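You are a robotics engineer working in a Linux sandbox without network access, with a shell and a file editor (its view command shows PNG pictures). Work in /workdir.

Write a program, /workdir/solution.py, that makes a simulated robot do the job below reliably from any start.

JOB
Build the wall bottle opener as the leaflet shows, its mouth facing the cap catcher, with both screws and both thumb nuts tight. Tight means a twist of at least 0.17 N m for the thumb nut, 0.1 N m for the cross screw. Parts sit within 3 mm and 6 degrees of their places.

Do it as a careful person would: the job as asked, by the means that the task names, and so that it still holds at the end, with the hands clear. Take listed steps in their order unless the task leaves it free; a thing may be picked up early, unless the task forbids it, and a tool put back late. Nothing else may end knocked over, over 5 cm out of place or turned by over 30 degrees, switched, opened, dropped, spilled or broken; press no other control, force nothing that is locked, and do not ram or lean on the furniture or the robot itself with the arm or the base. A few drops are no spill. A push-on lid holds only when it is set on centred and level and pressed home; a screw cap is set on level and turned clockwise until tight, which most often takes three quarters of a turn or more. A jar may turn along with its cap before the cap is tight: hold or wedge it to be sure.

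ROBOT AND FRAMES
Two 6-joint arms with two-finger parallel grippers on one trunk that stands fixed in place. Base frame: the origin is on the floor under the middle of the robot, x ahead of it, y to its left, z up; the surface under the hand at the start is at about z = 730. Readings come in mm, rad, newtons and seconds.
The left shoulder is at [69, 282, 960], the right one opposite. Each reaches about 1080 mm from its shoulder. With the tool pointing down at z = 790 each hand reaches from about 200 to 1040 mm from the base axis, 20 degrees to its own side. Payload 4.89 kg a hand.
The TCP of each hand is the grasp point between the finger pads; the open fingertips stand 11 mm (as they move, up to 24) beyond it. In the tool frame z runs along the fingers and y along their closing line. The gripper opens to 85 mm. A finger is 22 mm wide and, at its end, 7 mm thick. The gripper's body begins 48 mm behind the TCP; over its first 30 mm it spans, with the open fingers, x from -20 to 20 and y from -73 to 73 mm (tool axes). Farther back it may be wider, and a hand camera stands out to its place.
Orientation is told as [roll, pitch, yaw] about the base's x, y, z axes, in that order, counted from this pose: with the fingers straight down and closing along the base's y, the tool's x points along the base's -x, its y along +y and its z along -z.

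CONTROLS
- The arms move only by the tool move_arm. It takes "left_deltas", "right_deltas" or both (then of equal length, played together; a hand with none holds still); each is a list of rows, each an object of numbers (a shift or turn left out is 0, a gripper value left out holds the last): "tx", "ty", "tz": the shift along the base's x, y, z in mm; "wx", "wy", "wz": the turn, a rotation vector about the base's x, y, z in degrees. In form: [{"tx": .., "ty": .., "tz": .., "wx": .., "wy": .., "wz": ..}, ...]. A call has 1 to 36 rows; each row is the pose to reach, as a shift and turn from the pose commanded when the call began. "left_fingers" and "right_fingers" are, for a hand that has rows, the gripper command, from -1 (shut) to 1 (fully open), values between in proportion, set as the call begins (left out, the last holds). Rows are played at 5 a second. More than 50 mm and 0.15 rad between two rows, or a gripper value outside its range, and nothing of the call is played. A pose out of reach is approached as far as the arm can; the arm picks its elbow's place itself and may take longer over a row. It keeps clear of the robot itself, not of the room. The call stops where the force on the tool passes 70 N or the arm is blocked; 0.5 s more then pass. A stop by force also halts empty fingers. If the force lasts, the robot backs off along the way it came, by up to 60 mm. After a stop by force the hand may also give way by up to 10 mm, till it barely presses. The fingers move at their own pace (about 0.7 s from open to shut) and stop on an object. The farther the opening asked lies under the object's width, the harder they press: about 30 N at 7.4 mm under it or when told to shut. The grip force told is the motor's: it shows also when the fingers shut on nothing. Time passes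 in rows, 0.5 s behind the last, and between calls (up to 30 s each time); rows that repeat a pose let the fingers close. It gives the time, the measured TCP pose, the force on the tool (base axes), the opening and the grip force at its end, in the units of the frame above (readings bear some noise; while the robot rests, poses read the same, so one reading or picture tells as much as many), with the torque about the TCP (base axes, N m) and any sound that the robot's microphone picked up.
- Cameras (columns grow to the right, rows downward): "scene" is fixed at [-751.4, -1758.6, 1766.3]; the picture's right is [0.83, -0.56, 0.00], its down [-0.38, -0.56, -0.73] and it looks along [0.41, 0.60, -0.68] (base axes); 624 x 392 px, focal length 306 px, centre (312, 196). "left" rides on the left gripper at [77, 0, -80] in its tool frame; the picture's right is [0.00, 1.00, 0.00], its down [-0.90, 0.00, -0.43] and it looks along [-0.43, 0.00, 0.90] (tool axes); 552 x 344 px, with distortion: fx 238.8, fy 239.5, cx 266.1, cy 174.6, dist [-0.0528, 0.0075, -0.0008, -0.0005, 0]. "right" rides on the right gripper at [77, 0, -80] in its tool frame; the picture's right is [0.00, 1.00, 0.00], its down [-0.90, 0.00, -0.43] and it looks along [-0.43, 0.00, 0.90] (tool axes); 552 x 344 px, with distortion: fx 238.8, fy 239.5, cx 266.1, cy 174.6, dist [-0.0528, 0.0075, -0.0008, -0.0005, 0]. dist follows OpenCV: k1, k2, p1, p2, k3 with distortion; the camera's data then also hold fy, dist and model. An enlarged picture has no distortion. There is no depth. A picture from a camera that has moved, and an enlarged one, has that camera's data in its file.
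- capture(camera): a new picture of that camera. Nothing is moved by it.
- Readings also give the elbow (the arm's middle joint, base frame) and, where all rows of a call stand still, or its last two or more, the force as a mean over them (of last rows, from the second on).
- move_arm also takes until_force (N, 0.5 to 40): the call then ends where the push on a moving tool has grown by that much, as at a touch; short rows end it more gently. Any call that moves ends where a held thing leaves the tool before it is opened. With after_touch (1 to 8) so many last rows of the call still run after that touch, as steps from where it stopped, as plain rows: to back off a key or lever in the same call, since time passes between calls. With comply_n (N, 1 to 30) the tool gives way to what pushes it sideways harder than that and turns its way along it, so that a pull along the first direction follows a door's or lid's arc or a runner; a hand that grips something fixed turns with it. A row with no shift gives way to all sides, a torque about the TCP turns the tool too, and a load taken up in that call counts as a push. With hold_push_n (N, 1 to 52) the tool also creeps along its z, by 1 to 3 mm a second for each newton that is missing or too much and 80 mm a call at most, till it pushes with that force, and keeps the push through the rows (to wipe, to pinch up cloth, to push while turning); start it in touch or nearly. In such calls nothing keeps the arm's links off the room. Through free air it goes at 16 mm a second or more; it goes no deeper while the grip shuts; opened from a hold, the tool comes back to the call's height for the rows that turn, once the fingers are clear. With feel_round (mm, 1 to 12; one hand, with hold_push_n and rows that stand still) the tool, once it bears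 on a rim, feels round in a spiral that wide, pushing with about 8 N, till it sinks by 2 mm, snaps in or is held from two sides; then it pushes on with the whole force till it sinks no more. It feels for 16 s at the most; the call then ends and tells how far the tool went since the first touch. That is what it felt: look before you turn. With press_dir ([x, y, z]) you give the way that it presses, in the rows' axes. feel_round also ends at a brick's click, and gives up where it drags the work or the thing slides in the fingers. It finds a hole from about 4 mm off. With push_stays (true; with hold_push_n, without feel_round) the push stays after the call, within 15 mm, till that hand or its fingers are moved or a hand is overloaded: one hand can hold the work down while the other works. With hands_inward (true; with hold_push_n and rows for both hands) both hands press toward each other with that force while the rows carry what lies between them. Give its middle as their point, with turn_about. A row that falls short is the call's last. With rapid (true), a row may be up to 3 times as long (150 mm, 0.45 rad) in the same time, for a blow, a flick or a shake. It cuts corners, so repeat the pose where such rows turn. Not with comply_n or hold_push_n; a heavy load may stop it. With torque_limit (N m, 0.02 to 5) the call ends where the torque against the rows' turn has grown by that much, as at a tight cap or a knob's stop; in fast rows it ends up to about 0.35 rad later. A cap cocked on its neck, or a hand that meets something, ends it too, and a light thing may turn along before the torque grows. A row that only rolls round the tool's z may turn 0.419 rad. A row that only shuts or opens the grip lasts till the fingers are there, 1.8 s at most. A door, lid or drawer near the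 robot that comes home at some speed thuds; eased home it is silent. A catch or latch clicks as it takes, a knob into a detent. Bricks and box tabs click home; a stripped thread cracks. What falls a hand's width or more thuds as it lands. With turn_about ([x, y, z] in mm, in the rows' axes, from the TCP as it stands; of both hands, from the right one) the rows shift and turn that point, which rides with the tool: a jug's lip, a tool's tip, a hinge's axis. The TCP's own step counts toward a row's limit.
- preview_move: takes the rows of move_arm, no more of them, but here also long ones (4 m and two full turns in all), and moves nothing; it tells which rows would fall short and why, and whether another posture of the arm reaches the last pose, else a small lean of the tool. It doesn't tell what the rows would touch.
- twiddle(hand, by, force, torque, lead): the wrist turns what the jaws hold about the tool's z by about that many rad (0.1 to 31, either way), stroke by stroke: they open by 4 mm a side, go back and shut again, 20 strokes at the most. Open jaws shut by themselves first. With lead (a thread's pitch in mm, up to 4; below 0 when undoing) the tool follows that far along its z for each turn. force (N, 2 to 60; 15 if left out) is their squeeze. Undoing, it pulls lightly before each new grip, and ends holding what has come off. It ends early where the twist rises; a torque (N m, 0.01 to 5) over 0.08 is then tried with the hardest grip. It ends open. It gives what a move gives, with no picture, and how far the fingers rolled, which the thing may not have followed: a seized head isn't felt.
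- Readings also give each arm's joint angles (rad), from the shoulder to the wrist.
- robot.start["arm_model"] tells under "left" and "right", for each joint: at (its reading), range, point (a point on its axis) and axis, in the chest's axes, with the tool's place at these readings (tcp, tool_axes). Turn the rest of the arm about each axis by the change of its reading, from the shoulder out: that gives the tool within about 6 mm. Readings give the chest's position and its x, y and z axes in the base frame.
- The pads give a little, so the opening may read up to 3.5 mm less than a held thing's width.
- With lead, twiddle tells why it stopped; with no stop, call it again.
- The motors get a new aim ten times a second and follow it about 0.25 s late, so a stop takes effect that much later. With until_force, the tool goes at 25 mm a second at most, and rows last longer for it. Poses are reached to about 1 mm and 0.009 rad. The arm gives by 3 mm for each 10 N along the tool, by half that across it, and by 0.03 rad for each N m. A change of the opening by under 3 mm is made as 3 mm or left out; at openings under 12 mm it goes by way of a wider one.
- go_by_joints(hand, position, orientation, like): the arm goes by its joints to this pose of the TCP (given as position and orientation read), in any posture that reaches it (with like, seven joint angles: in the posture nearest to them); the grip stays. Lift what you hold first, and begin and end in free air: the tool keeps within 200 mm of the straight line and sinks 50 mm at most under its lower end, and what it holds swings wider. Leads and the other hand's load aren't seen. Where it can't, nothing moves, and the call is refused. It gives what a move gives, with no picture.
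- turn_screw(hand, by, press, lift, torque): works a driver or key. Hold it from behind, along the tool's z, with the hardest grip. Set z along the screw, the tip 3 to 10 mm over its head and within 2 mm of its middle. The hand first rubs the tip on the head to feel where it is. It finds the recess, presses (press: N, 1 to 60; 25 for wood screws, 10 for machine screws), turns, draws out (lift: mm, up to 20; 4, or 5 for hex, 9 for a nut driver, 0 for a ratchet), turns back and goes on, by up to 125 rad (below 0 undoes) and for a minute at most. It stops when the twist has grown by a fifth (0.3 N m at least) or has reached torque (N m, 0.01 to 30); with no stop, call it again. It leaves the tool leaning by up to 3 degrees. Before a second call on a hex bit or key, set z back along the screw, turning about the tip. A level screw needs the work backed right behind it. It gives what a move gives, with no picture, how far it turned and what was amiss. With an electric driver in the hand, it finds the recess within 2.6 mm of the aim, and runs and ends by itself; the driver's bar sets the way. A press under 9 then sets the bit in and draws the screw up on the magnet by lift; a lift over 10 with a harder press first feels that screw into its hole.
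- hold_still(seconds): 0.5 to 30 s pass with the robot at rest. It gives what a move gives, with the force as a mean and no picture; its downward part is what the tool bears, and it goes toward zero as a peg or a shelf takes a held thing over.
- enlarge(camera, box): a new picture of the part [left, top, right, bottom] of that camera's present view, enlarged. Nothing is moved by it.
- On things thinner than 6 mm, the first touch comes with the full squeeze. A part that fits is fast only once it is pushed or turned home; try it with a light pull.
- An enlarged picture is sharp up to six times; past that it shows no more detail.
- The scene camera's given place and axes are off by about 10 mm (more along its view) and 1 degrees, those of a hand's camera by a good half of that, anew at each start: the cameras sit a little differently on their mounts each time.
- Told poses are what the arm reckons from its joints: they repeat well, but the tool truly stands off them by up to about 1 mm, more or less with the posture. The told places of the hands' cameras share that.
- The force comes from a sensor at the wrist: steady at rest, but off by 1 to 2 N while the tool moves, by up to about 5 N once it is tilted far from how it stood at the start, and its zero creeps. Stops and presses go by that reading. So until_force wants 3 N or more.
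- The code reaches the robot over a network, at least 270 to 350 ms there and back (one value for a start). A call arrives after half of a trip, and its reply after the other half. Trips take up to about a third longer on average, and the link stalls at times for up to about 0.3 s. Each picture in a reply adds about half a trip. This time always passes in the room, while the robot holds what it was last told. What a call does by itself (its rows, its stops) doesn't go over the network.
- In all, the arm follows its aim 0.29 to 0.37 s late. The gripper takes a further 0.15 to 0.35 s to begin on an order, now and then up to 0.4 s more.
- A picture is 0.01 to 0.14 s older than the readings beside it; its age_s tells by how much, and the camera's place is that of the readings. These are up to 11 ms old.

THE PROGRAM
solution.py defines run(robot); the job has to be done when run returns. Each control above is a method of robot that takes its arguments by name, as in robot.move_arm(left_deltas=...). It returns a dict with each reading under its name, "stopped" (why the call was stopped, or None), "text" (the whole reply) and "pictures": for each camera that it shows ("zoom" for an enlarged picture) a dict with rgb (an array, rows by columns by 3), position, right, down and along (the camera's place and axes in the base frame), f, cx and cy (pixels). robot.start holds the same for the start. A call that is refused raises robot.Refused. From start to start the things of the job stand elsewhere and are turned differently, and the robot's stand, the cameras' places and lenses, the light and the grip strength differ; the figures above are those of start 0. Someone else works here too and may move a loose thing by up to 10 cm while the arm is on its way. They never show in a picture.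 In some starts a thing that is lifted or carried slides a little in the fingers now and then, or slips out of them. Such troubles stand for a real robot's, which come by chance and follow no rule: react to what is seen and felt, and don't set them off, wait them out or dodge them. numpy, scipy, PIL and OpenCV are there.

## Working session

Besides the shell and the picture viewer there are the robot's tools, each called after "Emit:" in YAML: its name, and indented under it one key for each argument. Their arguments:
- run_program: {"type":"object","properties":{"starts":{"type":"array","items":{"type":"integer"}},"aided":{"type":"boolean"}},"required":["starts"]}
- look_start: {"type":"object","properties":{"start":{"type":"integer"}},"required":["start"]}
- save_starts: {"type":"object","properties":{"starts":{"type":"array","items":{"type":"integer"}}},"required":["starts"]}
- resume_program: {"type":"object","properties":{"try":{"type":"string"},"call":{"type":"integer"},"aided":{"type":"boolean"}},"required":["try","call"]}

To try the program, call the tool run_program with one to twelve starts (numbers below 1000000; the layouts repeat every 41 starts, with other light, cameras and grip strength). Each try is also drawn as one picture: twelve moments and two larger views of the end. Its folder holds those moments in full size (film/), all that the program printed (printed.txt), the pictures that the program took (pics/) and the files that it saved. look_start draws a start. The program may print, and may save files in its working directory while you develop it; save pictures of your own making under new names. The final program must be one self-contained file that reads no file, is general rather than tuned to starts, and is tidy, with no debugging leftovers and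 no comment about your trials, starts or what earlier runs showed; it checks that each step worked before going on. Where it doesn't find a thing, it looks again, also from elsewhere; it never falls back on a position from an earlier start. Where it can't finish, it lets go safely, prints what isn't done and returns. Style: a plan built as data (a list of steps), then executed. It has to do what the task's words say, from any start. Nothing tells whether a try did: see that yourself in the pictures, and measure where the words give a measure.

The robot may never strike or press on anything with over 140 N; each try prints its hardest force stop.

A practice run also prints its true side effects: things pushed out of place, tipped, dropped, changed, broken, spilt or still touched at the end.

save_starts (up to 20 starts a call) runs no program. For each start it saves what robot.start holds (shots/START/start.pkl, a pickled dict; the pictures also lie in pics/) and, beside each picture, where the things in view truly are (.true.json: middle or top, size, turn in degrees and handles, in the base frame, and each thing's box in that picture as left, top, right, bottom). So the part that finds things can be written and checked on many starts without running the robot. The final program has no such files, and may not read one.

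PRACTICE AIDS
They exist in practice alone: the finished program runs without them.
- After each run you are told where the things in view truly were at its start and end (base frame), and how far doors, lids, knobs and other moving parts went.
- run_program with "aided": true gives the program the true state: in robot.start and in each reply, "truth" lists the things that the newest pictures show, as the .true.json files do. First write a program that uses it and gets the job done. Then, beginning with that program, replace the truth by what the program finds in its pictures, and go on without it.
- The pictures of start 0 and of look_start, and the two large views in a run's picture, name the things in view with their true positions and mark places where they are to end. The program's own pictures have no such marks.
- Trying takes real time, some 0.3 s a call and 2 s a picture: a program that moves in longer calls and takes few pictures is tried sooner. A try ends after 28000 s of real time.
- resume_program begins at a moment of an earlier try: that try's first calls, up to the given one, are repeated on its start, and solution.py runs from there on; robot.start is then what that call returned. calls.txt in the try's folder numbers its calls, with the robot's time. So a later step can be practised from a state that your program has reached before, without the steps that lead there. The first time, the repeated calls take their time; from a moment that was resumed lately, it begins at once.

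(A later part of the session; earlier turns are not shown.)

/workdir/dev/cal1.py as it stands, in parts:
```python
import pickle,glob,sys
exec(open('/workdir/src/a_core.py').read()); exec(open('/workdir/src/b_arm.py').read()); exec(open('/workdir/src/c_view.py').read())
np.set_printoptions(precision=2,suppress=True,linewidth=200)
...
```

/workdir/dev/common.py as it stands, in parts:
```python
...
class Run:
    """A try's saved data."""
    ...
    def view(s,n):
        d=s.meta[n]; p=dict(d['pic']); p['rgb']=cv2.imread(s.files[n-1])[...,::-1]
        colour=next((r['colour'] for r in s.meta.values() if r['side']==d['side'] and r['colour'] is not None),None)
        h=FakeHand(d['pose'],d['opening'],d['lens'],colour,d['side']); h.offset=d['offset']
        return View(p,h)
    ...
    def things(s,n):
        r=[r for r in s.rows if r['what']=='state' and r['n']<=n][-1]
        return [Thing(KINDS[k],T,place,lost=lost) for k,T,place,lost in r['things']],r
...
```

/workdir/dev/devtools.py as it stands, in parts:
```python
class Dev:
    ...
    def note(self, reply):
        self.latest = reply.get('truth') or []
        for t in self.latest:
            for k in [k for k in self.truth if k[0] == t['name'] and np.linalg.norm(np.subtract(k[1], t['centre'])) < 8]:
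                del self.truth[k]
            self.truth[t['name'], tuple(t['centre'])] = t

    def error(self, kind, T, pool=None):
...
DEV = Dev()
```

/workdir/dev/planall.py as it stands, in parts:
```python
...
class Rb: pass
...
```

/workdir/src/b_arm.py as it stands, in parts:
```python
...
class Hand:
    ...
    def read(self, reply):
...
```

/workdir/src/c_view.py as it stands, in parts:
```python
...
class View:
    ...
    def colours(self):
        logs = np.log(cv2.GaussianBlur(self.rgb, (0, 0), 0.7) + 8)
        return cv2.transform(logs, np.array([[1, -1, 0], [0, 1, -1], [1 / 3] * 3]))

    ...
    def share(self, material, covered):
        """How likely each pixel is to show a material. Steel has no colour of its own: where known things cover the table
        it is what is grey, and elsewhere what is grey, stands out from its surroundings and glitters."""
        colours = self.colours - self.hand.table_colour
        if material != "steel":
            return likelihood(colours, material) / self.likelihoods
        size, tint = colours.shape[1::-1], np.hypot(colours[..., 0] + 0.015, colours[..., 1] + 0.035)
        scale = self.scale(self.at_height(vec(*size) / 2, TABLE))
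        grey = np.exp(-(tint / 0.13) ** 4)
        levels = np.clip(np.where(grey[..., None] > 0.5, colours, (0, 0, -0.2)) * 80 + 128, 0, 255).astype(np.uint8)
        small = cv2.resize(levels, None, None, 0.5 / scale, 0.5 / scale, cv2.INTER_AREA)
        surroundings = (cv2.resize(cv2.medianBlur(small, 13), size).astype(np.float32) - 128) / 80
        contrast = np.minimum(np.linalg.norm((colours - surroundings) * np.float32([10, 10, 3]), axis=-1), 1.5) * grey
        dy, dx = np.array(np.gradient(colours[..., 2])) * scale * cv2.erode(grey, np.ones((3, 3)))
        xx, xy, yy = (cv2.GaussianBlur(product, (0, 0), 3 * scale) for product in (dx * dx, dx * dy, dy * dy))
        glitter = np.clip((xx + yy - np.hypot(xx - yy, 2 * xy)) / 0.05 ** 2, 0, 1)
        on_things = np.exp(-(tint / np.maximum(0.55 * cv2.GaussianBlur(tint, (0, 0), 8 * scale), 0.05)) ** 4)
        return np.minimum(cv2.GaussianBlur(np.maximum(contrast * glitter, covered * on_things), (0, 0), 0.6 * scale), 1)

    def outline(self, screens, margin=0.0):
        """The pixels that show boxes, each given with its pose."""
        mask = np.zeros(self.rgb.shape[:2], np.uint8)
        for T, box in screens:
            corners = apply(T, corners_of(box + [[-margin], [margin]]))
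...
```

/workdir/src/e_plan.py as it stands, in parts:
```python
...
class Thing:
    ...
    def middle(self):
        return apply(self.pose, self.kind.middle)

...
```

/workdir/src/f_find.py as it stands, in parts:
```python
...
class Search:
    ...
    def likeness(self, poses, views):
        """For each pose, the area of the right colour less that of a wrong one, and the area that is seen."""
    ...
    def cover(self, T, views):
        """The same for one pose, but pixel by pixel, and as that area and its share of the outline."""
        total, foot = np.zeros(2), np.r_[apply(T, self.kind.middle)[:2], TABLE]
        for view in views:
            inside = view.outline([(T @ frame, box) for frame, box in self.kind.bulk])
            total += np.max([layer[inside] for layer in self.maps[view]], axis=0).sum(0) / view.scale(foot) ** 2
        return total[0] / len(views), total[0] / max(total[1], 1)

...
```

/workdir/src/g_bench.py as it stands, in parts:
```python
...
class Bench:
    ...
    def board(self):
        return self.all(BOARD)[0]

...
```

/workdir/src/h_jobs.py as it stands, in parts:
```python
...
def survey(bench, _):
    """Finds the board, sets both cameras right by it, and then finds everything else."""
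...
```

```bash
cd /workdir && cat dev/devtools.py dev/common.py dev/lg.sh dev/ov.py dev/recog.py dev/build.sh dev/planall.py
```

```text
class Dev:
    """Development only."""
    NAMES = {'oak backboard': BOARD, 'cast opener': OPENER, 'notched catcher side': SIDE, 'catcher bottom': BOTTOM, 'front slat': SLAT, 'cross screw': SCREW,
             'thumb nut': NUT, 'cross screwdriver': DRIVER, 'panel rack': RACK, 'screw block': SCREW_BLOCK, 'nut board': NUT_BOARD, 'wall opener leaflet': LEAFLET}

    def __init__(self):
        import time
        np.set_printoptions(precision=2, suppress=True, linewidth=250)
        self.truth, self.latest, self.n, self.t, self.calls, self.lines = {}, [], 0, 0, 0, open('log.txt', 'w')
        self.data, self.clock = open('data.pkl', 'wb'), time.process_time

    def dump(self, **k):
        import pickle
        pickle.dump(k, self.data); self.data.flush()

    def log(self, *a):
        print(f'[{self.t:.0f}s v{self.n}]', *[round(float(v), 2) if isinstance(v, (float, np.floating)) else v for v in a], file=self.lines, flush=True)

    def call(self, hand, options, reply):
        self.t = reply['time']
        sound = [l for l in reply['text'].split('\n') if 'sound' in l or 'heard' in l or 'microphone' in l]
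        if reply['stopped'] and ('until_force' not in options or 'left the tool' in reply['stopped']) or sound:
            self.log('CALL', hand.side, {k: v for k, v in options.items() if 'deltas' not in k}, reply['stopped'], sound, 'at', hand.pose[:3, 3])

    def picture(self, hand, reply):
        self.note(reply)
        self.n += 1
        self.dump(what='view', n=self.n, pic={k: v for k, v in reply['pictures']['zoom'].items() if k != 'rgb'}, lens=hand.lens_error, opening=hand.opening,
                  side=hand.side, pose=hand.pose, offset=hand.offset, colour=hand.table_colour, truth=reply.get('truth'))

    def note(self, reply):
        self.latest = reply.get('truth') or []
        for t in self.latest:
            for k in [k for k in self.truth if k[0] == t['name'] and np.linalg.norm(np.subtract(k[1], t['centre'])) < 8]:
                del self.truth[k]
            self.truth[t['name'], tuple(t['centre'])] = t

    def error(self, kind, T, pool=None):
        ts = [t for t in (self.latest if pool is None else pool) if self.NAMES.get(t['name']) is kind]
        if not ts:
            return ''
        m = apply(T, kind.middle)
        t = min(ts, key=lambda t: np.linalg.norm(m - t['centre']))
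        yaw = heading_of(T[:3, 2]) + 180 if kind in (SCREW, DRIVER) else yaw_of(T)
        return f"err {np.round(m - t['centre'], 1)} yaw {wrap(yaw - t['yaw'], 360 if kind in (BOARD, OPENER, SCREW, DRIVER) else 180):.0f} tilt {angle_between(T[:3, 2], Z):.0f}/{t['tilt']}"

    def fit(self, thing, views, start, result):
        self.dump(what='fit', n=self.n, kind=thing.kind.name, pose=result.pose, start=start, support=result.support, count=result.count, views=len(views))

    def loaded(self, hand, seen, before):
        k = hand.load.thing.kind
        self.log('  load', k.name, 'support', seen.support, seen.count, 'slid', apply(hand.load.held, k.middle) - apply(before, k.middle),
                 rotvec_of(hand.load.held[:3, :3] @ before[:3, :3].T), self.error(k, seen.pose))
        self.dump(what='best', n=self.n, kind=k.name, pose=seen.pose)

    def seen(self, tag, thing, seen):
        self.log('  ' + tag, thing.kind.name, 'support', seen.support, seen.count, 'moved', apply(seen.pose, thing.kind.middle) - thing.middle, self.error(thing.kind, seen.pose))
        self.dump(what='best', n=self.n, kind=thing.kind.name, pose=seen.pose)

    def recognised(self, bench, thing, views, found, starts):
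        best = max(found, key=lambda e: e[0])
        self.log('recognised', thing.kind.name, views[0].hand.side, 'support', best[1], 'fill', best[2], 'at', apply(best[3], thing.kind.middle).round(), self.error(thing.kind, best[3]),
                 'scores', np.array([f[0] for f in found]))
        self.dump(what='best', n=self.n, kind=thing.kind.name, pose=best[3])
        self.dump(what='state', n=self.n, index=bench.things.index(thing), rough=starts[0][0], things=[(t.kind.name, t.pose, t.place, t.lost) for t in bench.things])

    def surveyed(self, bench):
        for t in bench.things:
            self.log('  survey', t.kind.name, 'LOST' * t.lost, t.middle.round(), self.error(t.kind, t.pose, list(self.truth.values())))
        self.dump(what='state', n=self.n, things=[(t.kind.name, t.pose, t.place, t.lost) for t in bench.things])

    def confirmed(self, bench, thing, seen, goals):
        k = thing.kind
        T = nearest_twin(k, seen.pose, goals[-1])
        self.log('confirm', k.name, 'support', seen.support, seen.count, 'off', apply(seen.pose, k.middle) - apply(T, k.middle), rotvec_of(seen.pose[:3, :3] @ T[:3, :3].T), self.error(k, seen.pose))
        self.dump(what='best', n=self.n, kind=k.name, pose=seen.pose)

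    def said(self, reply):
        self.t = reply['time']
        skip = ('time', 'left_', 'right_', 'chest', 'truth', 'left joints', 'right joints', '- ', 'stopped')
        return repr(reply['stopped']) + ' | ' + ' '.join(l for l in reply['text'].split('\n') if not l.startswith(skip))[:300]

    def leg(self, thing, leg, blocker):
        if blocker:
            return self.log('leg', thing.kind.name, 'BLOCKED by', blocker.kind.name)
        if leg is None:
            return self.log('leg', thing.kind.name, 'NONE')
        self.log('leg', thing.kind.name, leg.hand.side, 'grip', thing.kind.grips.index(leg.grip), 'last' if leg.stop is None else 'stop at %s' % leg.stop[:3, 3].round(),
                 'lean', round(angle_between(leg.tool[:3, 2], -Z)))

    def step(self, bench, step):
        self.log('STEP', step.text, 'cpu', round(self.clock()))

    def trouble(self, trouble, bug=False):
        import traceback
        where = ' < '.join(f'{f.name}:{f.lineno}' for f in traceback.extract_tb(trouble.__traceback__)[:0:-1])
        self.log('BUG' if bug else 'SETBACK', repr(trouble)[:300], where)
        if bug:
            print('BUG', repr(trouble)[:200], where)

    def end(self, bench):
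        self.log('END', 'cpu', round(self.clock()))

    def things(self):
        out = []
        for t in self.truth.values():
            c, k = vec(*t['centre']), self.NAMES.get(t['name'])
            if k is LEAFLET:
                out.append(Thing(LEAFLET, flat(c[0] - 96.5, c[1], TABLE)))
            elif k:
                tilt = Y * t['tilt'] if k is NUT else k.rests[0]
                R = turn(Z * (t['yaw'] + 180 * (k in (SCREW, DRIVER)))) @ turn(tilt)
                T = k.lying(R, c[0], c[1], 738 if k in (SIDE, BOTTOM) else TABLE)
                lift = c[2] - apply(T, k.middle)[2]
                out.append(Thing(k, shifted(T, Z * lift * (k in (NUT, SCREW) and lift > 4))))
        return out


DEV = Dev()
import pickle,glob,sys,os,time
from PIL import Image, ImageDraw
for _f in sorted(glob.glob('/workdir/src/*.py')): exec(compile(open(_f).read(),_f,'exec'))
np.set_printoptions(precision=2,suppress=True,linewidth=200)
def draw(view,items,scale=1):
    im=cv2.resize(view.rgb.astype(np.uint8),None,fx=scale,fy=scale,interpolation=cv2.INTER_CUBIC)
    for shape,T in items:
        p,_=shape.edges(apply(inv(T),view.eye)); p=apply(T,p); p=p[view.sees(p)]
        for u in (view.project(p)+.5)*scale-.5: cv2.circle(im,tuple(np.round(u*16).astype(int)),12,(0,255,255),-1,cv2.LINE_AA,4)
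    return im
def show(ims,cols,name='a',labels=None,scale=1):
    ims=[np.clip(i,0,255).astype(np.uint8) for i in ims]
    if scale!=1: ims=[cv2.resize(i,None,fx=scale,fy=scale,interpolation=cv2.INTER_AREA) for i in ims]
    h=max(i.shape[0] for i in ims); w=max(i.shape[1] for i in ims)
    out=Image.new('RGB',(w*cols,h*((len(ims)+cols-1)//cols)))
    for k,i in enumerate(ims):
        p=Image.fromarray(i).convert('RGB')
        if labels: ImageDraw.Draw(p).text((3,3),str(labels[k]),fill=(255,255,0))
        out.paste(p,(k%cols*w,k//cols*h))
    out.save(f'/workdir/pics/{name}.png')
def data9():
    return {int(r.split('start')[1]):pickle.load(open(r+'/data.pkl','rb')) for r in glob.glob('/workdir/runs/009*')}
class FakeHand:
    def __init__(s,T,opening,lens,colour=None,side=None): s.pose,s.opening,s.lens_error,s.table_colour,s.offset,s.side=T,opening,lens,colour,np.zeros(3),side
def loadview(run,n):
    d=pickle.load(open(sorted(glob.glob('/workdir/runs/'+run))[-1]+f'/v{n:03d}.pkl','rb'))
    p=dict(d['pic']); p['rgb']=cv2.imdecode(p['rgb'],1)
    return View(p,FakeHand(d['pose'],d['opening'],d['lens'],d.get('colour'),d['side'])),d
def views9(d,k):
    LENS=pickle.load(open('/workdir/dev/lens9.pkl','rb'))
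    vs=[(s['tag'],View(s['pic'],FakeHand(s['pose'],s['opening'],LENS[k][s['side']],None,s['side']))) for s in d['shots'] if s['tag']!='fing']
    for side in ('left','right'):
        c=np.median(np.concatenate([v.colours[::4,::4].reshape(-1,3) for g,v in vs if g=='survey' and v.hand.side==side]),0)
        for g,v in vs:
            if v.hand.side==side: v.hand.table_colour=c
    return vs
class Run:
    """A try's saved data."""
    def __init__(s,run):
        s.dir=sorted(glob.glob('/workdir/runs/'+run))[-1]; s.rows=[]
        with open(s.dir+'/data.pkl','rb') as f:
            while True:
                try: s.rows.append(pickle.load(f))
                except Exception: break
        s.files=sorted(glob.glob(s.dir+'/pics/*_zoom.png'),key=lambda p:int(os.path.basename(p).split('_')[0]))
        s.meta={r['n']:r for r in s.rows if r['what']=='view'}
    def view(s,n):
        d=s.meta[n]; p=dict(d['pic']); p['rgb']=cv2.imread(s.files[n-1])[...,::-1]
        colour=next((r['colour'] for r in s.meta.values() if r['side']==d['side'] and r['colour'] is not None),None)
        h=FakeHand(d['pose'],d['opening'],d['lens'],colour,d['side']); h.offset=d['offset']
        return View(p,h)
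    def get(s,what,n): return [r for r in s.rows if r['what']==what and r['n']==n]
    def things(s,n):
        r=[r for r in s.rows if r['what']=='state' and r['n']<=n][-1]
        return [Thing(KINDS[k],T,place,lost=lost) for k,T,place,lost in r['things']],r
KINDS={k.name:k for k in list(globals().values()) if isinstance(k,Kind)}
#!/bin/bash
# lg.sh RUN from to [width] : log lines between two times
awk -v a=$2 -v b=$3 '{t=substr($1,2)+0} t>=a && t<=b' /workdir/runs/$1/log.txt | grep -v "  survey" | sed -E 's/ scores \[.*//; s/\[ +/[/g; s/ +/ /g; s/ \]/]/g' | cut -c1-${4:-170}
"""ov.py RUN cols scale n n ... : pictures with the chosen fits drawn; a number with r is drawn raw"""
exec(open('/workdir/dev/common.py').read())
cols,scale=int(sys.argv[2]),float(sys.argv[3]); ims=[];labels=[];runs={}
for a in sys.argv[4:]:
    name,a=a.split(':') if ':' in a else (sys.argv[1],a)
    r=runs.setdefault(name,None) or Run(name); runs[name]=r
    n=int(a.rstrip('r')); v=r.view(n)
    fits=[] if a.endswith('r') else r.get('best',n) or r.get('best',n+1)[:1]
    ims.append(draw(v,[(KINDS[f['kind']].shape,f['pose']) for f in fits])); labels.append(f'{name} v{n} {v.hand.side}')
show(ims,cols,'a',labels,scale)
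"""recog.py RUN n : re-runs recognise on saved pictures"""
__name__='x'
exec(open('/workdir/dev/planall.py').read())
def replay(r,n):
    things,st=r.things(n); rb=Rb(); rb.start=pickle.load(open('shots/0/start.pkl','rb')); b=Bench(rb); b.things=things
    views=[r.view(n-1),r.view(n)]; b.look_at=lambda *a:views
    DEV.latest=r.meta[n]['truth'] or []
    out={}
    def rec(bench,thing,views,found,starts): out.update(found=found,starts=starts)
    DEV.recognised=rec
    th=things[st['index']]; ok=b.recognise(th,st['rough'],())
    return th,ok,views,out
if sys.argv[0].endswith('recog.py'):
    r=Run(sys.argv[1]); th,ok,views,out=replay(r,int(sys.argv[2]))
    for f,s in zip(out['found'],out['starts']): print(np.round(f[:3],2),s[1],DEV.error(th.kind,s[0]),'->',DEV.error(th.kind,f[3]))
    show([draw(v,[(th.kind.shape,th.pose)]) for v in views],2)
#!/bin/bash
cd /workdir; cat src/*.py dev/devtools.py "$@" > solution.py; python3 -m py_compile solution.py
exec(open('/workdir/dev/common.py').read()); os.chdir('/tmp'); exec(open('/workdir/dev/devtools.py').read()); os.chdir('/workdir')
import json
class Rb: pass
TR=pickle.load(open('dev/truth9.pkl','rb'))
def bench_of(k):
    r=Rb(); r.start=pickle.load(open(f'shots/{k}/start.pkl','rb'))
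    b=Bench(r); DEV.truth={}
    for f in glob.glob(f'shots/{k}/pics/*.true.json'):
        tr=json.load(open(f)); DEV.note(dict(truth=tr if isinstance(tr,list) else tr['things']))
    DEV.note(dict(truth=TR.get(k,[]))); b.things=DEV.things()
    return b
def route(b,th,finish):
    """simulates fetch"""
    kind=th.kind; txt=''
    for _ in range(5):
        relief=b.relief(th); stops=b.stops(kind)
        leg=next_leg(relief,b.hands,th,finish(relief),stops)
        r=b.blocker(th,leg is None)
        if r: txt+=f'(aside {r.kind.name})'; r.pose=r.kind.lying(turn(r.kind.rests[0]),*b.free_spots(r.kind)[0]); continue
        if leg is None:
            axis=np.eye(3)[np.ptp(kind.corners,axis=0).argmax()]
            cost,start,shift=min((rake(b.relief(),relief,h,th,a,40) for a in apply(th.pose,kind.middle+np.outer((0,-.7,.7),axis)*kind.radius) for h in b.hands),key=lambda o:o[0])
            if np.isinf(cost): return txt+f'FAIL{np.round(th.middle)}'
            txt+='(shove)'; th.pose=shifted(th.pose,shift-5*unit(shift)); continue
        a=angle_between(leg.tool[:3,2],-Z)
        txt+=f"{leg.hand.side[0]}{a:.0f}"+('' if leg.stop is None else '*')
        if leg.stop is None: return txt
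        th.pose=next(t for s,t in stops if s is leg.stop)
    return txt+'LOOP'
def near(b,point,distance):
    hand=min(b.hands,key=lambda h:np.linalg.norm(apply(b.board.pose,point)-h.base))
    cost,start,shift=min((rake(b.relief(),b.relief(b.board),hand,b.board,a,distance) for a in apply(b.board.pose,[point+X*x for x in (0,-25,25,-50,50)])),key=lambda o:o[0])
    if np.isinf(cost): return '(BOARDFAIL)'
    b.board.pose=shifted(b.board.pose,shift-5*unit(shift)); b.update()
    return f'(board{cost:.1f})'
if __name__=='__main__':
  rng=np.random.default_rng(int(os.environ.get('SEED',0)))
  for k in (map(int,sys.argv[1:]) if sys.argv[1:] else range(41)):
    b=bench_of(k)
    for t in b.things:
        if t.kind in (SCREW,NUT): t.pose=pose(t.middle,turn(Z*rng.uniform(0,360)))@pose(-t.middle)@t.pose
    out=[]; t0=time.time()
    for step in PLAN:
        if step.do is return_driver and b.all(DRIVER):
            d=b.all(DRIVER)[0]; home=d.pose; txt=''
            for least in (8,2,2,None):
                spares=np.array([[driving_spare(b,b.other(h))] for h in b.hands])
                if least and spares.max()<least: txt+=near(b,X*POCKET_X,min(18-spares.max(),35))
            costs=np.where(spares>=0,np.maximum(24-spares,0)/4,np.inf)+DRIVER.unfit
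            out.append(f'drv{spares.ravel()[::-1]}:'+txt+route(b,d,lambda _:costs)); d.pose=home
        if step.kind is None or step.do is drive_screw: continue
        kind=step.kind
        th=min((t for t in b.all(kind) if t.place is None),key=lambda t:t.middle[0],default=None)
        if th is None: continue
        finish=lambda relief:hold_costs(relief,b.hands,step.goals(b)[0],kind,hardness=2)[0]+kind.unfit
        r=''
        for _ in range(3):
            if np.isinf(finish(b.relief(th))).all(): r+=near(b,step.place[:3,3],18)
        r+=route(b,th,finish)
        if '(' in r or 'FAIL' in r or r.count('*')>1: out.append(kind.name[:3]+':'+r)
        th.place=step.place
    out=[o for o in out if '(' in o or 'FAIL' in o or o.count('*')>1]
    if out: print(k,*out,flush=True)
```

```bash
cd /workdir && wc runs/019_start34/log.txt && grep -E "STEP|SETBACK|BUG|END" runs/019_start34/log.txt | cut -c1-220; cat runs/019_start34/printed.txt | tail -30
```

```text
  336  6612 35988 runs/019_start34/log.txt
[0s v0] STEP look over the table cpu 1
[84s v20] STEP seat the opener in its pocket cpu 31
[126s v23] SETBACK Setback('the opener is not where it was seen') take:1483 < fetch:1604 < pick:1887 < seat_part:1927
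[126s v23] STEP seat the opener in its pocket cpu 34
[202s v35] STEP set the first screw in its hole cpu 40
[298s v49] STEP set the second screw in its hole cpu 48
[388s v63] STEP drive the first screw tight cpu 55
[693s v89] SETBACK Setback('the screw would not go tight') drive_screw:2022
[693s v89] STEP drive the first screw tight cpu 65
[727s v93] SETBACK Setback('the screwdriver slipped out of the fingers') lose:197 < play:191 < follow:204 < cross:1285 < travel:1253 < hand_over:1645 < take_driver:1957 < drive_screw:2006
[727s v93] STEP drive the first screw tight cpu 67
[921s v107] STEP drive the second screw tight cpu 73
[1236s v129] SETBACK Setback('the screw would not go tight') drive_screw:2022
[1236s v129] STEP drive the second screw tight cpu 77
[1412s v151] SETBACK Setback('the screw would not go tight') drive_screw:2022
[1412s v151] STEP drive the second screw tight cpu 83
[1494s v160] STEP put the screwdriver back cpu 86
[1567s v168] SETBACK Setback('the screwdriver has twisted in the fingers') check_load:1522 < take:1498 < fetch:1604 < return_driver:1981
[1567s v168] STEP put the screwdriver back cpu 89
[1568s v168] SETBACK Setback('the screwdriver slipped out of the fingers') lose:197 < play:191 < follow:204 < cross:1285 < travel:1253 < lay:1565 < free_hands:2105
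[1568s v168] STEP put the screwdriver back cpu 90
[1621s v176] STEP stand the first side panel in its groove cpu 93
[1686s v187] STEP stand the second side panel in its groove cpu 98
[1748s v198] STEP stand the bottom panel in its groove cpu 103
[1810s v212] STEP lay the first slat over its stud cpu 108
[1838s v216] SETBACK Setback('the slat slipped out of the fingers') lose:197 < play:191 < follow:204 < cross:1285 < travel:1253 < sight:1780 < aim_at:1791 < lower:1862 < lay_slat:1937
[1838s v216] STEP lay the first slat over its stud cpu 110
[1914s v228] STEP lay the second slat over its stud cpu 115
[1999s v240] STEP run the first thumb nut tight cpu 118
[2283s v258] STEP run the second thumb nut tight cpu 130
[2505s v268] END cpu 134
Could not seat the opener in its pocket: the opener is not where it was seen.
Could not drive the first screw tight: the screw would not go tight.
Could not drive the first screw tight: the screwdriver slipped out of the fingers.
Could not drive the second screw tight: the screw would not go tight.
Could not drive the second screw tight: the screw would not go tight.
Could not put the screwdriver back: the screwdriver has twisted in the fingers.
Could not put the screwdriver back: the screwdriver slipped out of the fingers.
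Could not lay the first slat over its stud: the slat slipped out of the fingers.
The bottle opener is built.
```

```bash
cd /workdir && dev/lg.sh 019_start34 84 130 200; echo ...; dev/lg.sh 019_start34 388 1625 260
```

```text
[84s v20] lens left 0.96 3 [-4.1 0.62 -14.23] [0.2 -0.14 -0.15] [0.41 -0.83 1.1]
[84s v20] STEP seat the opener in its pocket cpu 31
[121s v22] recognised opener left support 0.88 fill 0.67 at [600. 354. 746.] err [0.3 0.4 0.] yaw -0 tilt 0/0
[121s v22] leg opener left grip 0 last lean 0
[126s v23] last look opener support 0.09 209 moved [1.41 0.61 0.] err [70.7 20.1 0.] yaw 3 tilt 0/0
[126s v23] SETBACK Setback('the opener is not where it was seen') take:1483 < fetch:1604 < pick:1887 < seat_part:1927
[126s v23] STEP seat the opener in its pocket cpu 34
...
[388s v63] board backboard support 0.87 245 moved [-1.04 -0.66 0.53] err [0.1 0.4 0.7] yaw 0 tilt 0/0
[388s v63] confirm screw support 0.55 292 off [-0.49 -0.32 6.] [-3.13 -0.48 0.] err [-0.5 -0.3 0.6] yaw -117 tilt 3/0
[388s v63] STEP drive the first screw tight cpu 55
[396s v65] recognised screwdriver left support 0.66 fill 0.61 at [859. 423. 744.] err [-0.7 0.5 -1.2] yaw 1 tilt 87/0
[396s v65] leg screwdriver left grip 0 stop at [572. 412. 739.] lean 3
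[399s v66] last look screwdriver support 0.67 526 moved [0.2 -0.83 -0.03] err [-0.5 -0.3 -1.2] yaw 0 tilt 87/0
[408s v66] grasp screwdriver left opening 27.2 of 25 force [-0.03 -0.12 0.57]
[409s v67] load screwdriver support 0.5 414 slid [-0.14 0.12 -0.01] [-0. 0.19 -0.2] err [-0.8 -0. -1.2] yaw 0 tilt 87/0
[431s v69] recognised screwdriver left support 0.53 fill 0.6 at [500. 340. 744.] err [-1.4 -0.8 -1.2] yaw 0 tilt 87/0
[431s v69] leg screwdriver right grip 0 last lean 3
[443s v70] last look screwdriver support 0.47 525 moved [-0.19 -0.12 -0.03] err [-1.6 -0.9 -1.2] yaw -1 tilt 87/0
[451s v70] grasp screwdriver right opening 27.2 of 25 force [0.33 0.66 0.43]
[453s v71] load screwdriver support 0.71 471 slid [0.6 0.1 3.38] [-0. 1.95 -0.17] err [-1.5 -1.4 -5.1] yaw -0 tilt 85/1
[458s v72] load screwdriver support 0.78 450 slid [0. 0.42 0.14] [-0.03 0.14 -0.32] err [-0.3 4.9 -1.7] yaw -0 tilt 44/41
[465s v73] hand-over screwdriver support 0.64 395 moved [-0.34 0.85 1.11] err [-0.6 5.7 -0.6] yaw -0 tilt 45/41
[470s v73] grasp screwdriver left opening 33.6 of 32 force [2.15 2.62 1.07]
[483s v74] board backboard support 1.0 482 moved [0.11 0.25 -0.48] err [0.2 0.7 0.2] yaw 0 tilt 0/0
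[483s v76] load screwdriver support 0.76 561 slid [-0.08 -0.4 -0.05] [-0.09 0.09 -0.] err [2.9 -0.5 3.1] yaw -19 tilt 0/86
[548s v76] turn_screw tip [1.45 -3.35 25.35] held [1. -0.24 183.46] None | turned: 12.147
[550s v77] board backboard support 1.0 432 moved [0.06 0.11 -0.04] err [0.2 0.8 0.2] yaw 0 tilt 0/0
[550s v79] load screwdriver support 0.72 526 slid [0.09 0.28 0.04] [0.02 -0.12 0.] err [-3.3 -2.1 3.1] yaw -177 tilt 1/86
[625s v79] turn_screw tip [0.27 0.08 21.18] held [0.87 0. 183.5] None | turned: 1.571
[626s v80] board backboard support 0.99 474 moved [-0.04 -0.09 0.2] err [0.2 0.7 0.4] yaw 0 tilt 0/0
[626s v82] load screwdriver support 0.79 519 slid [2.61 0.34 -1.37] [-0.24 3.45 0.01] err [-3.3 -1. 5.1] yaw -1 tilt 2/85
[637s v84] load screwdriver support 0.79 518 slid [0.83 -0.14 -0.22] [0.01 1.09 -0.] err [1.6 3.3 3.2] yaw 3 tilt 38/82
[644s v85] hand-over screwdriver support 0.71 397 moved [2.41 1.45 -1.] err [4.1 4.7 3.2] yaw 5 tilt 39/82
[649s v85] grasp screwdriver right opening 24.8 of 25 force [1.11 -0.53 2.9]
[682s v87] recognised screwdriver left support 0.56 fill 0.51 at [496. 41. 744.] err [5.5 -0.8 1.8] yaw 3 tilt 87/101
[693s v89] board backboard support 0.91 242 moved [0.66 -0.46 -0.01] err [0.3 0.6 0.4] yaw 0 tilt 0/0
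[693s v89] confirm screw support 0.59 306 off [-1.08 0.1 2.8] [-0.09 10.14 0.] err [-1. 0.1 0.1] yaw 179 tilt 10/0
[693s v89] SETBACK Setback('the screw would not go tight') drive_screw:2022
[693s v89] STEP drive the first screw tight cpu 65
[702s v91] recognised screwdriver left support 0.55 fill 0.5 at [496. 41. 744.] err [5.4 -0.7 1.8] yaw 3 tilt 87/101
[702s v91] leg screwdriver right grip 3 last lean 12
[714s v92] last look screwdriver support 0.47 551 moved [0.2 -1.31 0.] err [5.6 -2. 1.8] yaw 3 tilt 87/101
[723s v92] grasp screwdriver right opening 24.4 of 25 force [-0.45 0.96 0.75]
[724s v93] load screwdriver support 0.79 284 slid [-0.47 -0.13 -0.3] [0.07 0.62 -0.25] err [4.3 -0.1 1.6] yaw 3 tilt 88/101
[727s v93] CALL right {} stopped in row 5 (right hand): the held thing left the tool; the commanded pose is now the measured one [] at [524.4 38.2 824.26]
[727s v93] SETBACK Setback('the screwdriver slipped out of the fingers') lose:197 < play:191 < follow:204 < cross:1285 < travel:1253 < hand_over:1645 < take_driver:1957 < drive_screw:2006
[727s v93] STEP drive the first screw tight cpu 67
[752s v97] recognised screwdriver left support 0.55 fill 0.5 at [495. 32. 744.] err [5.1 0.1 1.8] yaw 3 tilt 87/101
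[752s v97] leg screwdriver right grip 3 last lean 12
[766s v98] last look screwdriver support 0.48 551 moved [-0.29 -1.71 -0.05] err [4.8 -1.6 1.7] yaw 3 tilt 87/101
[774s v98] grasp screwdriver right opening 24.4 of 25 force [-0.06 0.58 0.96]
[776s v99] load screwdriver support 0.78 280 slid [-0.69 -0.11 -0.38] [0.08 0.63 -0.29] err [4.5 -0.4 1.5] yaw 3 tilt 88/101
[780s v100] load screwdriver support 0.85 278 slid [-0.23 -0.05 -0.36] [0.01 1.12 -0.01] err [4. 1.7 4.3] yaw 5 tilt 39/94
[787s v101] hand-over screwdriver support 0.68 407 moved [-0.32 1.34 -1.42] err [3.7 3. 2.8] yaw 6 tilt 37/94
[791s v101] grasp screwdriver left opening 33.2 of 32 force [1.95 2.35 1.09]
[803s v102] board backboard support 0.99 483 moved [0.64 -0.43 -0.33] err [0.3 0.9 0.] yaw 0 tilt 0/0
[803s v104] load screwdriver support 0.64 554 slid [0.29 0.38 -0.05] [-0.18 0.29 0.] err [2.2 2.8 3.9] yaw -119 tilt 0/87
[872s v104] turn_screw tip [0.45 -2.13 23.1] held [0.7 0.69 183.47] None | turned: 14.032
[874s v105] board backboard support 0.99 460 moved [0.09 -0.38 0.08] err [0.4 0.5 0.1] yaw 0 tilt 0/0
[874s v107] load screwdriver support 0.73 526 slid [-0.02 0.25 -0.06] [-0.08 0.51 0.] err [0.4 -3.3 3.6] yaw -55 tilt 0/86
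[919s v107] turn_screw tip [0.05 0.18 16.98] held [1.59 1.08 183.41] 'the twist has grown' | turned: 5.69
[921s v107] STEP drive the second screw tight cpu 73
[927s v108] board backboard support 0.99 434 moved [0.92 -0.17 0.17] err [-0.7 0.4 0.3] yaw -0 tilt 0/0
[927s v110] load screwdriver support 0.64 524 slid [0.04 -0.07 -0.11] [-0.04 0.52 0.] err [2. 4. 4.5] yaw -66 tilt 1/87
[994s v110] turn_screw tip [-0.25 -0.89 24.62] held [2.55 1.07 183.28] None | turned: 14.905
[996s v111] board backboard support 0.98 432 moved [0.05 -0.32 0.08] err [0.4 0. 0.4] yaw -0 tilt 0/0
[996s v113] load screwdriver support 0.71 510 slid [0.56 -0.04 -0.09] [0.22 0.7 -0.01] err [0.2 -3.2 4.8] yaw -35 tilt 1/86
[1060s v113] turn_screw tip [-2.5 0.24 22.66] held [4.36 0.65 183.16] None | turned: 13.875
[1061s v114] board backboard support 1.0 434 moved [0.03 -0.02 -0.] err [0.4 0. 0.3] yaw -0 tilt 0/0
[1061s v116] load screwdriver support 0.67 504 slid [-0.08 0.25 -0.01] [-0.23 -0. 0.01] err [1.7 -3.5 3.3] yaw -48 tilt 2/86
[1114s v116] turn_screw tip [1.76 0.67 21.05] held [4.28 1.3 183.15] 'the twist has grown' | turned: 5.847
[1117s v117] board backboard support 1.0 271 moved [-0.06 0.09 -0.18] err [0.4 0.1 0.2] yaw -0 tilt 0/0
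[1117s v119] load screwdriver support 0.7 502 slid [1.39 -0.14 1.13] [-0.07 -0.19 0.01] err [-3.9 -1.9 7.1] yaw -30 tilt 1/86
[1167s v119] turn_screw tip [-1.99 -0.19 20.26] held [5.34 1.28 184.29] 'the twist has grown' | turned: 0.035
[1169s v120] board backboard support 1.0 332 moved [-0.02 0.49 0.07] err [0.3 0.6 0.2] yaw -0 tilt 0/0
[1169s v122] load screwdriver support 0.66 506 slid [0.59 -0.15 -0.04] [-0.05 0.63 0.] err [2.9 1.4 7.4] yaw -56 tilt 1/86
[1179s v124] load screwdriver support 0.78 503 slid [0.28 -0.12 -0.08] [0.07 0.47 -0.] err [-1.6 7.4 4.3] yaw -3 tilt 38/49
[1186s v125] hand-over screwdriver support 0.42 392 moved [1.03 -1.34 -3.34] err [-0.5 6.1 1.] yaw -3 tilt 37/49
[1191s v125] grasp screwdriver right opening 26.8 of 25 force [1.56 -0.44 3.01]
[1226s v127] recognised screwdriver left support 0.68 fill 0.59 at [500. 38. 742.] err [1.3 3. -2.8] yaw -1 tilt 87/0
[1236s v129] board backboard support 0.76 254 moved [0.77 -0.99 0.36] err [0.3 -0.1 0.6] yaw -0 tilt 0/0
[1236s v129] confirm screw support 0.52 249 off [-0.05 -0.26 -0.01] [-2.34 -4.1 0.] err [-0.4 -0.5 0.5] yaw 156 tilt 5/0
[1236s v129] SETBACK Setback('the screw would not go tight') drive_screw:2022
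[1236s v129] STEP drive the second screw tight cpu 77
[1245s v131] recognised screwdriver left support 0.72 fill 0.55 at [500. 38. 744.] err [1.2 2.8 -1.2] yaw -1 tilt 87/0
[1245s v131] leg screwdriver right grip 3 last lean 12
[1257s v132] last look screwdriver support 0.63 551 moved [-0.11 0.06 -0.01] err [1. 2.9 -1.2] yaw -1 tilt 87/0
[1266s v132] grasp screwdriver right opening 27.2 of 25 force [-0.22 0.87 1.12]
[1267s v133] load screwdriver support 0.81 331 slid [0.32 -0.13 -0.23] [0.07 0.82 -0.28] err [0.7 2.2 -1.1] yaw -1 tilt 88/0
[1271s v134] load screwdriver support 0.79 331 slid [-0.13 0.01 -0.24] [0.02 0.55 -0.08] err [-0.6 2.9 2.4] yaw -1 tilt 39/50
[1278s v135] hand-over screwdriver support 0.67 409 moved [-0.34 2.81 -1.06] err [-1. 5.7 1.3] yaw 0 tilt 38/50
[1282s v135] grasp screwdriver left opening 34.0 of 32 force [0.97 2.2 1.28]
[1294s v136] board backboard support 0.99 383 moved [0.71 -0.85 -0.26] err [0.2 0.2 0.3] yaw -0 tilt 0/0
[1294s v138] load screwdriver support 0.7 576 slid [2.08 -0.12 -3.61] [0.01 1.93 0.] err [-5.1 2.9 7.4] yaw -138 tilt 2/88
[1322s v138] turn_screw tip [-0.4 -0.26 20.43] held [4.85 -0.14 180.86] 'the twist has grown' | turned: 0.035
[1323s v139] board backboard support 1.0 331 moved [0.29 0.32 -0.26] err [0.5 0.5 0.1] yaw -0 tilt 0/0
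[1323s v141] load screwdriver support 0.65 584 slid [0.61 0.04 -0.04] [0.04 0.5 -0.] err [0.7 5.4 7.6] yaw -143 tilt 1/87
[1343s v141] turn_screw tip [-0.66 0.61 20.33] held [6.34 -0.17 180.79] 'the twist has grown' | turned: 0.035
[1344s v142] board backboard support 0.97 343 moved [-0.18 -0.53 -0.05] err [0.3 0. 0.] yaw -0 tilt 0/0
[1344s v144] load screwdriver support 0.77 591 slid [0.56 -0.35 -0.06] [0.34 0.52 -0.02] err [1.8 5.5 7.7] yaw -99 tilt 1/87
[1356s v146] load screwdriver support 0.66 589 slid [0.08 0. -0.08] [0.01 0.06 -0.] err [-6. 6.3 5.] yaw -6 tilt 38/73
[1363s v147] hand-over screwdriver support 0.78 385 moved [1.86 0.37 -3.08] err [-4.1 6.6 1.9] yaw -5 tilt 38/73
[1368s v147] grasp screwdriver right opening 25.2 of 25 force [1.17 -0.22 3.25]
[1402s v149] recognised screwdriver left support 0.62 fill 0.52 at [502. 36. 742.] err [0.1 5.5 -1.4] yaw -3 tilt 87/79
[1412s v151] board backboard support 0.75 249 moved [0.24 -1.07 -0.29] err [0.3 -0.3 -0.3] yaw -0 tilt 0/0
[1412s v151] confirm screw support 0.52 247 off [-0.39 -0.22 -0.37] [-5.86 1.11 0.] err [-0.7 -0.7 -0.7] yaw 99 tilt 6/0
[1412s v151] SETBACK Setback('the screw would not go tight') drive_screw:2022
[1412s v151] STEP drive the second screw tight cpu 83
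[1421s v153] recognised screwdriver left support 0.62 fill 0.55 at [502. 36. 742.] err [0.1 5.4 -1.4] yaw -3 tilt 87/79
[1421s v153] leg screwdriver right grip 3 last lean 12
[1432s v154] last look screwdriver support 0.49 552 moved [0.13 -0.28 -0.02] err [0.3 5.2 -1.4] yaw -3 tilt 87/79
[1441s v154] grasp screwdriver right opening 24.4 of 25 force [0.11 1.36 1.4]
[1442s v155] load screwdriver support 0.77 280 slid [-0.44 -0.05 -0.32] [0.07 0.62 -0.25] err [0.2 5.3 -0.9] yaw -3 tilt 88/79
[1446s v156] load screwdriver support 0.73 277 slid [-0.05 0.16 -0.26] [0.03 0.76 -0.11] err [-4.6 4.5 3.4] yaw -6 tilt 39/81
[1453s v157] hand-over screwdriver support 0.63 394 moved [-0.03 -0.39 -0.17] err [-4.6 5.1 3.3] yaw -6 tilt 37/81
[1457s v157] grasp screwdriver left opening 30.4 of 32 force [1.32 1.92 0.73]
[1469s v158] board backboard support 0.98 405 moved [-0.22 -0.59 0.49] err [0.1 0.1 0.2] yaw -0 tilt 0/0
[1469s v160] load screwdriver support 0.66 506 slid [0.17 0.49 -0.07] [-0.53 0.45 0.] err [-2.7 -3.1 5.6] yaw 37 tilt 1/86
[1493s v160] turn_screw tip [-0.42 1.61 17.88] held [0.45 1.44 184.19] 'the twist has grown' | turned: 0.035
[1494s v160] STEP put the screwdriver back cpu 86
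[1498s v162] load screwdriver support 0.77 492 slid [1.34 -0.58 -2.88] [0.49 2.64 -0.01] err [1.3 1.5 8.9] yaw 3 tilt 40/115
[1505s v163] hand-over screwdriver support 0.41 384 moved [1.1 -3.04 -3.06] err [1.5 -2.5 6.8] yaw 3 tilt 39/116
[1509s v163] grasp screwdriver right opening 27.6 of 25 force [2.3 0.08 2.75]
[1542s v165] recognised screwdriver left support 0.74 fill 0.59 at [498. 39. 745.] err [2.3 -1. 4.7] yaw 3 tilt 86/137
[1551s v167] recognised screwdriver left support 0.76 fill 0.6 at [499. 39. 745.] err [2.6 -0.9 4.7] yaw 3 tilt 86/137
[1551s v167] leg screwdriver left grip 0 last lean 4
[1556s v168] last look screwdriver support 0.66 524 moved [-0.11 -0.29 0.06] err [2.5 -1.2 4.7] yaw 3 tilt 86/137
[1565s v168] grasp screwdriver left opening 27.6 of 25 force [-0.77 -0.43 0.16]
[1567s v168] SETBACK Setback('the screwdriver has twisted in the fingers') check_load:1522 < take:1498 < fetch:1604 < return_driver:1981
[1567s v168] STEP put the screwdriver back cpu 89
[1568s v168] CALL left {} stopped in row 1 (left hand): the held thing left the tool; the commanded pose is now the measured one [] at [505.69 45.63 787.8]
[1568s v168] SETBACK Setback('the screwdriver slipped out of the fingers') lose:197 < play:191 < follow:204 < cross:1285 < travel:1253 < lay:1565 < free_hands:2105
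[1568s v168] STEP put the screwdriver back cpu 90
[1584s v172] recognised screwdriver left support 0.6 fill 0.54 at [504. 33. 744.] err [5.2 -0.8 1.8] yaw 3 tilt 87/101
[1584s v172] leg screwdriver left grip 0 last lean 3
[1590s v173] last look screwdriver support 0.53 526 moved [-0.12 0.39 -0.02] err [5. -0.4 1.8] yaw 3 tilt 87/101
[1598s v173] grasp screwdriver left opening 24.4 of 25 force [-0.92 -0.1 0.12]
[1600s v174] load screwdriver support 0.55 354 slid [-0.01 0.32 -0.08] [-0. -0.25 -0.17] err [5.1 0.3 1.5] yaw 4 tilt 88/101
[1621s v176] recognised screwdriver left support 0.56 fill 0.51 at [859. 421. 744.] err [-4.9 2.7 2.2] yaw 4 tilt 88/101
[1621s v176] STEP stand the first side panel in its groove cpu 93
```

```bash
cd /workdir && python3 - <<'E'
import re
p='src/f_find.py'; s=open(p).read()
s=s.replace('''        """The same for one pose, but pixel by pixel, and as that area and its share of the outline."""
        total, foot''','''        """The same for one pose, as that area and its share of what is seen. A loose part is gone over pixel by pixel."""
        if not self.kind.grips:
            area, seen = self.likeness(T[None], views)[:, 0]
            return area, area / max(seen, 1)
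        total, foot''')
open(p,'w').write(s)
p='src/c_view.py'; s=open(p).read()
s=s.replace('''        glitter = np.clip((xx + yy - np.hypot(xx - yy, 2 * xy)) / 0.05 ** 2, 0, 1)
        on_things = np.exp(-(tint / np.maximum(0.55 * cv2.GaussianBlur(tint, (0, 0), 8 * scale), 0.05)) ** 4)
        return np.minimum(cv2.GaussianBlur(np.maximum(contrast * glitter, covered * on_things), (0, 0), 0.6 * scale), 1)
''','''        glitter = np.clip((xx + yy - np.hypot(xx - yy, 2 * xy)) / 0.05 ** 2, 0, 1)
        if scale > 3:
            light = cv2.GaussianBlur(colours[..., 2], (0, 0), 0.6)
            grain = cv2.GaussianBlur((light - cv2.GaussianBlur(light, (0, 0), 0.45 * scale)) ** 2, (0, 0), 0.45 * scale)
            contrast = grey * grain ** 2 / (grain ** 2 + max(0.02 ** 2, 6 * np.median(grain)) ** 2)
        on_things = np.exp(-(tint / np.maximum(0.55 * cv2.GaussianBlur(tint, (0, 0), 8 * scale), 0.05)) ** 4)
        return np.minimum(cv2.GaussianBlur(np.maximum(contrast * glitter, covered * on_things), (0, 0), 0.6 * scale), 1)
''')
open(p,'w').write(s)
E
cat > dev/tsurvey.py <<'E'
"""tsurvey.py RUN... : replays the survey on saved pictures"""
__name__='x'
exec(open('/workdir/dev/planall.py').read())
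for name in sys.argv[1:]:
    r=Run(name); things,st=r.things(20); rb=Rb(); rb.start=pickle.load(open('shots/0/start.pkl','rb')); b=Bench(rb)
    views=[r.view(n) for n in range(1,13)]; DEV.truth={}
    for n in range(1,21): DEV.note(r.meta[n])
    b.overview=lambda:views
    def cal(hand,first):
        m=next(m for n,m in r.meta.items() if n>20 and m['side']==hand.side) if any(n>20 and m['side']==hand.side for n,m in r.meta.items()) else None
        for v in views:
            if m and v.hand.side==hand.side: v.hand.lens_error,v.hand.offset=m['lens'],m['offset']
        b.board.pose=things[0].pose
    b.calibrate=cal
    def sv(bench):
        for t in bench.things:
            e=DEV.error(t.kind,t.pose,list(DEV.truth.values()))
            print('  ',t.kind.name,'LOST'*t.lost,t.middle.round(),e)
    DEV.surveyed=sv
    print(name); survey(b,None)
E
python3 dev/tsurvey.py 019_start0 019_start5 019_start34
```

```text
019_start0
   backboard  [744.  71. 771.] err [-0.2  1.2  0. ] yaw 0 tilt 0/0
   leaflet  [1074.   54.  870.] err [ 2.2 -1.3  6.6] yaw 90 tilt 0/0
   panel rack  [ 628. -226.  743.] err [0.8 0.9 0. ] yaw 1 tilt 0/0
   bottom panel  [ 641. -272.  762.] err [1.1 0.5 0.5] yaw 1 tilt 0/0
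   side panel  [ 628. -227.  766.] err [1.2 0.1 0. ] yaw -2 tilt 0/0
   side panel  [ 615. -180.  766.] err [ 0.1 -0.3  0. ] yaw -1 tilt 0/0
   nut board  [916.  56. 743.] err [ 0.1 -1.6  0. ] yaw -0 tilt 0/0
   screw block  [912. 181. 741.] err [-0.9  1.   0. ] yaw -0 tilt 0/0
   opener  [544. 290. 746.] err [0.1 1.5 0. ] yaw 1 tilt 0/0
   slat  [ 849. -324.  736.] err [-0.1 -0.1  0. ] yaw -0 tilt 0/0
   slat  [ 779. -194.  736.] err [-0.4  0.7  0. ] yaw -1 tilt 0/0
   screwdriver  [826. 422. 744.] err [-1.5  3.5 -1.2] yaw 2 tilt 87/0
   thumb nut  [617.  23. 738.] err [1.4 0.9 0.5] yaw -89 tilt 0/0
   thumb nut  [907. -13. 738.] err [-0.   0.6  0.5] yaw -39 tilt 0/0
   screw  [757. 319. 734.] err [-1.4  0.5  0.4] yaw -13 tilt 74/74
   screw  [864.  10. 734.] err [0.  1.1 0.4] yaw -23 tilt 74/74
019_start5
   backboard  [618.  71. 771.] err [ 0.6 -0.3  0. ] yaw -0 tilt 0/0
   leaflet  [1031.   50.  870.] err [3.6 0.3 6.6] yaw -90 tilt 0/0
   panel rack  [ 649. -198.  743.] err [ 0.3 -0.6  0. ] yaw 0 tilt 0/0
   bottom panel  [ 660. -244.  762.] err [ 0.4 -0.1  0.5] yaw 0 tilt 0/0
   side panel  [ 649. -198.  766.] err [ 0.  -0.6  0. ] yaw 1 tilt 0/0
   side panel  [ 639. -151.  766.] err [-0.2 -0.8  0. ] yaw 0 tilt 0/0
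   nut board  [862.  20. 743.] err [-0.6 -0.   0. ] yaw -0 tilt 0/0
   screw block  [863. 180. 741.] err [ 0.2 -0.2  0. ] yaw 0 tilt 0/0
   opener  [799. 291. 746.] err [ 0.4 -0.5  0. ] yaw -0 tilt 0/0
   slat  [ 807. -290.  736.] err [ 0.5 -0.6  0. ] yaw -0 tilt 0/0
   slat  [ 852. -141.  736.] err [-0.1 -0.6  0. ] yaw 0 tilt 0/0
   screwdriver  [771. 388. 744.] err [-2.7 -0.2 -1.2] yaw -0 tilt 87/0
   thumb nut  [871. -88. 738.] err [ 1.2 -0.2  0.5] yaw 27 tilt 0/0
   thumb nut  [709. 283. 738.] err [-0.2  0.1  0.5] yaw 87 tilt 0/0
   screw  [830. 173. 734.] err [ 0.9 -2.1  0.4] yaw 180 tilt 74/74
   screw  [847. 106. 734.] err [ 0.7 -0.1  0.4] yaw -17 tilt 74/74
019_start34
   backboard  [721.  91. 771.] err [-0.3  0.7  0. ] yaw -0 tilt 0/0
   leaflet  [1029.   99.  870.] err [ 2.4 -0.8  6.6] yaw -90 tilt 0/0
   panel rack  [ 683. -210.  743.] err [-1.1  0.4  0. ] yaw -0 tilt 0/0
   bottom panel  [ 679. -257.  762.] err [-0.5 -0.1  0.5] yaw 0 tilt 0/0
   side panel  [ 683. -209.  766.] err [-1.1  0.6  0. ] yaw 0 tilt 0/0
   side panel  [ 686. -161.  766.] err [-0.6  0.6  0. ] yaw -0 tilt 0/0
   nut board  [861.  70. 743.] err [-1.7  0.4  0. ] yaw -0 tilt 0/0
   screw block  [863. 230. 741.] err [-0.2  0.4  0. ] yaw 0 tilt 0/0
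   opener  [600. 354. 746.] err [-0.1  0.5  0. ] yaw -0 tilt 0/0
   slat  [ 812. -297.  736.] err [-0.3 -0.   0. ] yaw -0 tilt 0/0
   slat  [ 866. -131.  736.] err [-0.8  0.1  0. ] yaw -0 tilt 0/0
   screwdriver  [856. 422. 744.] err [-3.7 -0.4 -1.2] yaw 0 tilt 87/0
   thumb nut  [794. -95. 738.] err [-0.2  0.4  0.5] yaw -52 tilt 0/0
   thumb nut  [ 784. -174.  738.] err [-1.3  0.4  0.5] yaw -70 tilt 0/180
   screw  [618. 147. 734.] err [-0.3  0.4  0.4] yaw 4 tilt 74/74
   screw  [729. 276. 734.] err [-0.1  0.   0.4] yaw -12 tilt 75/74
```

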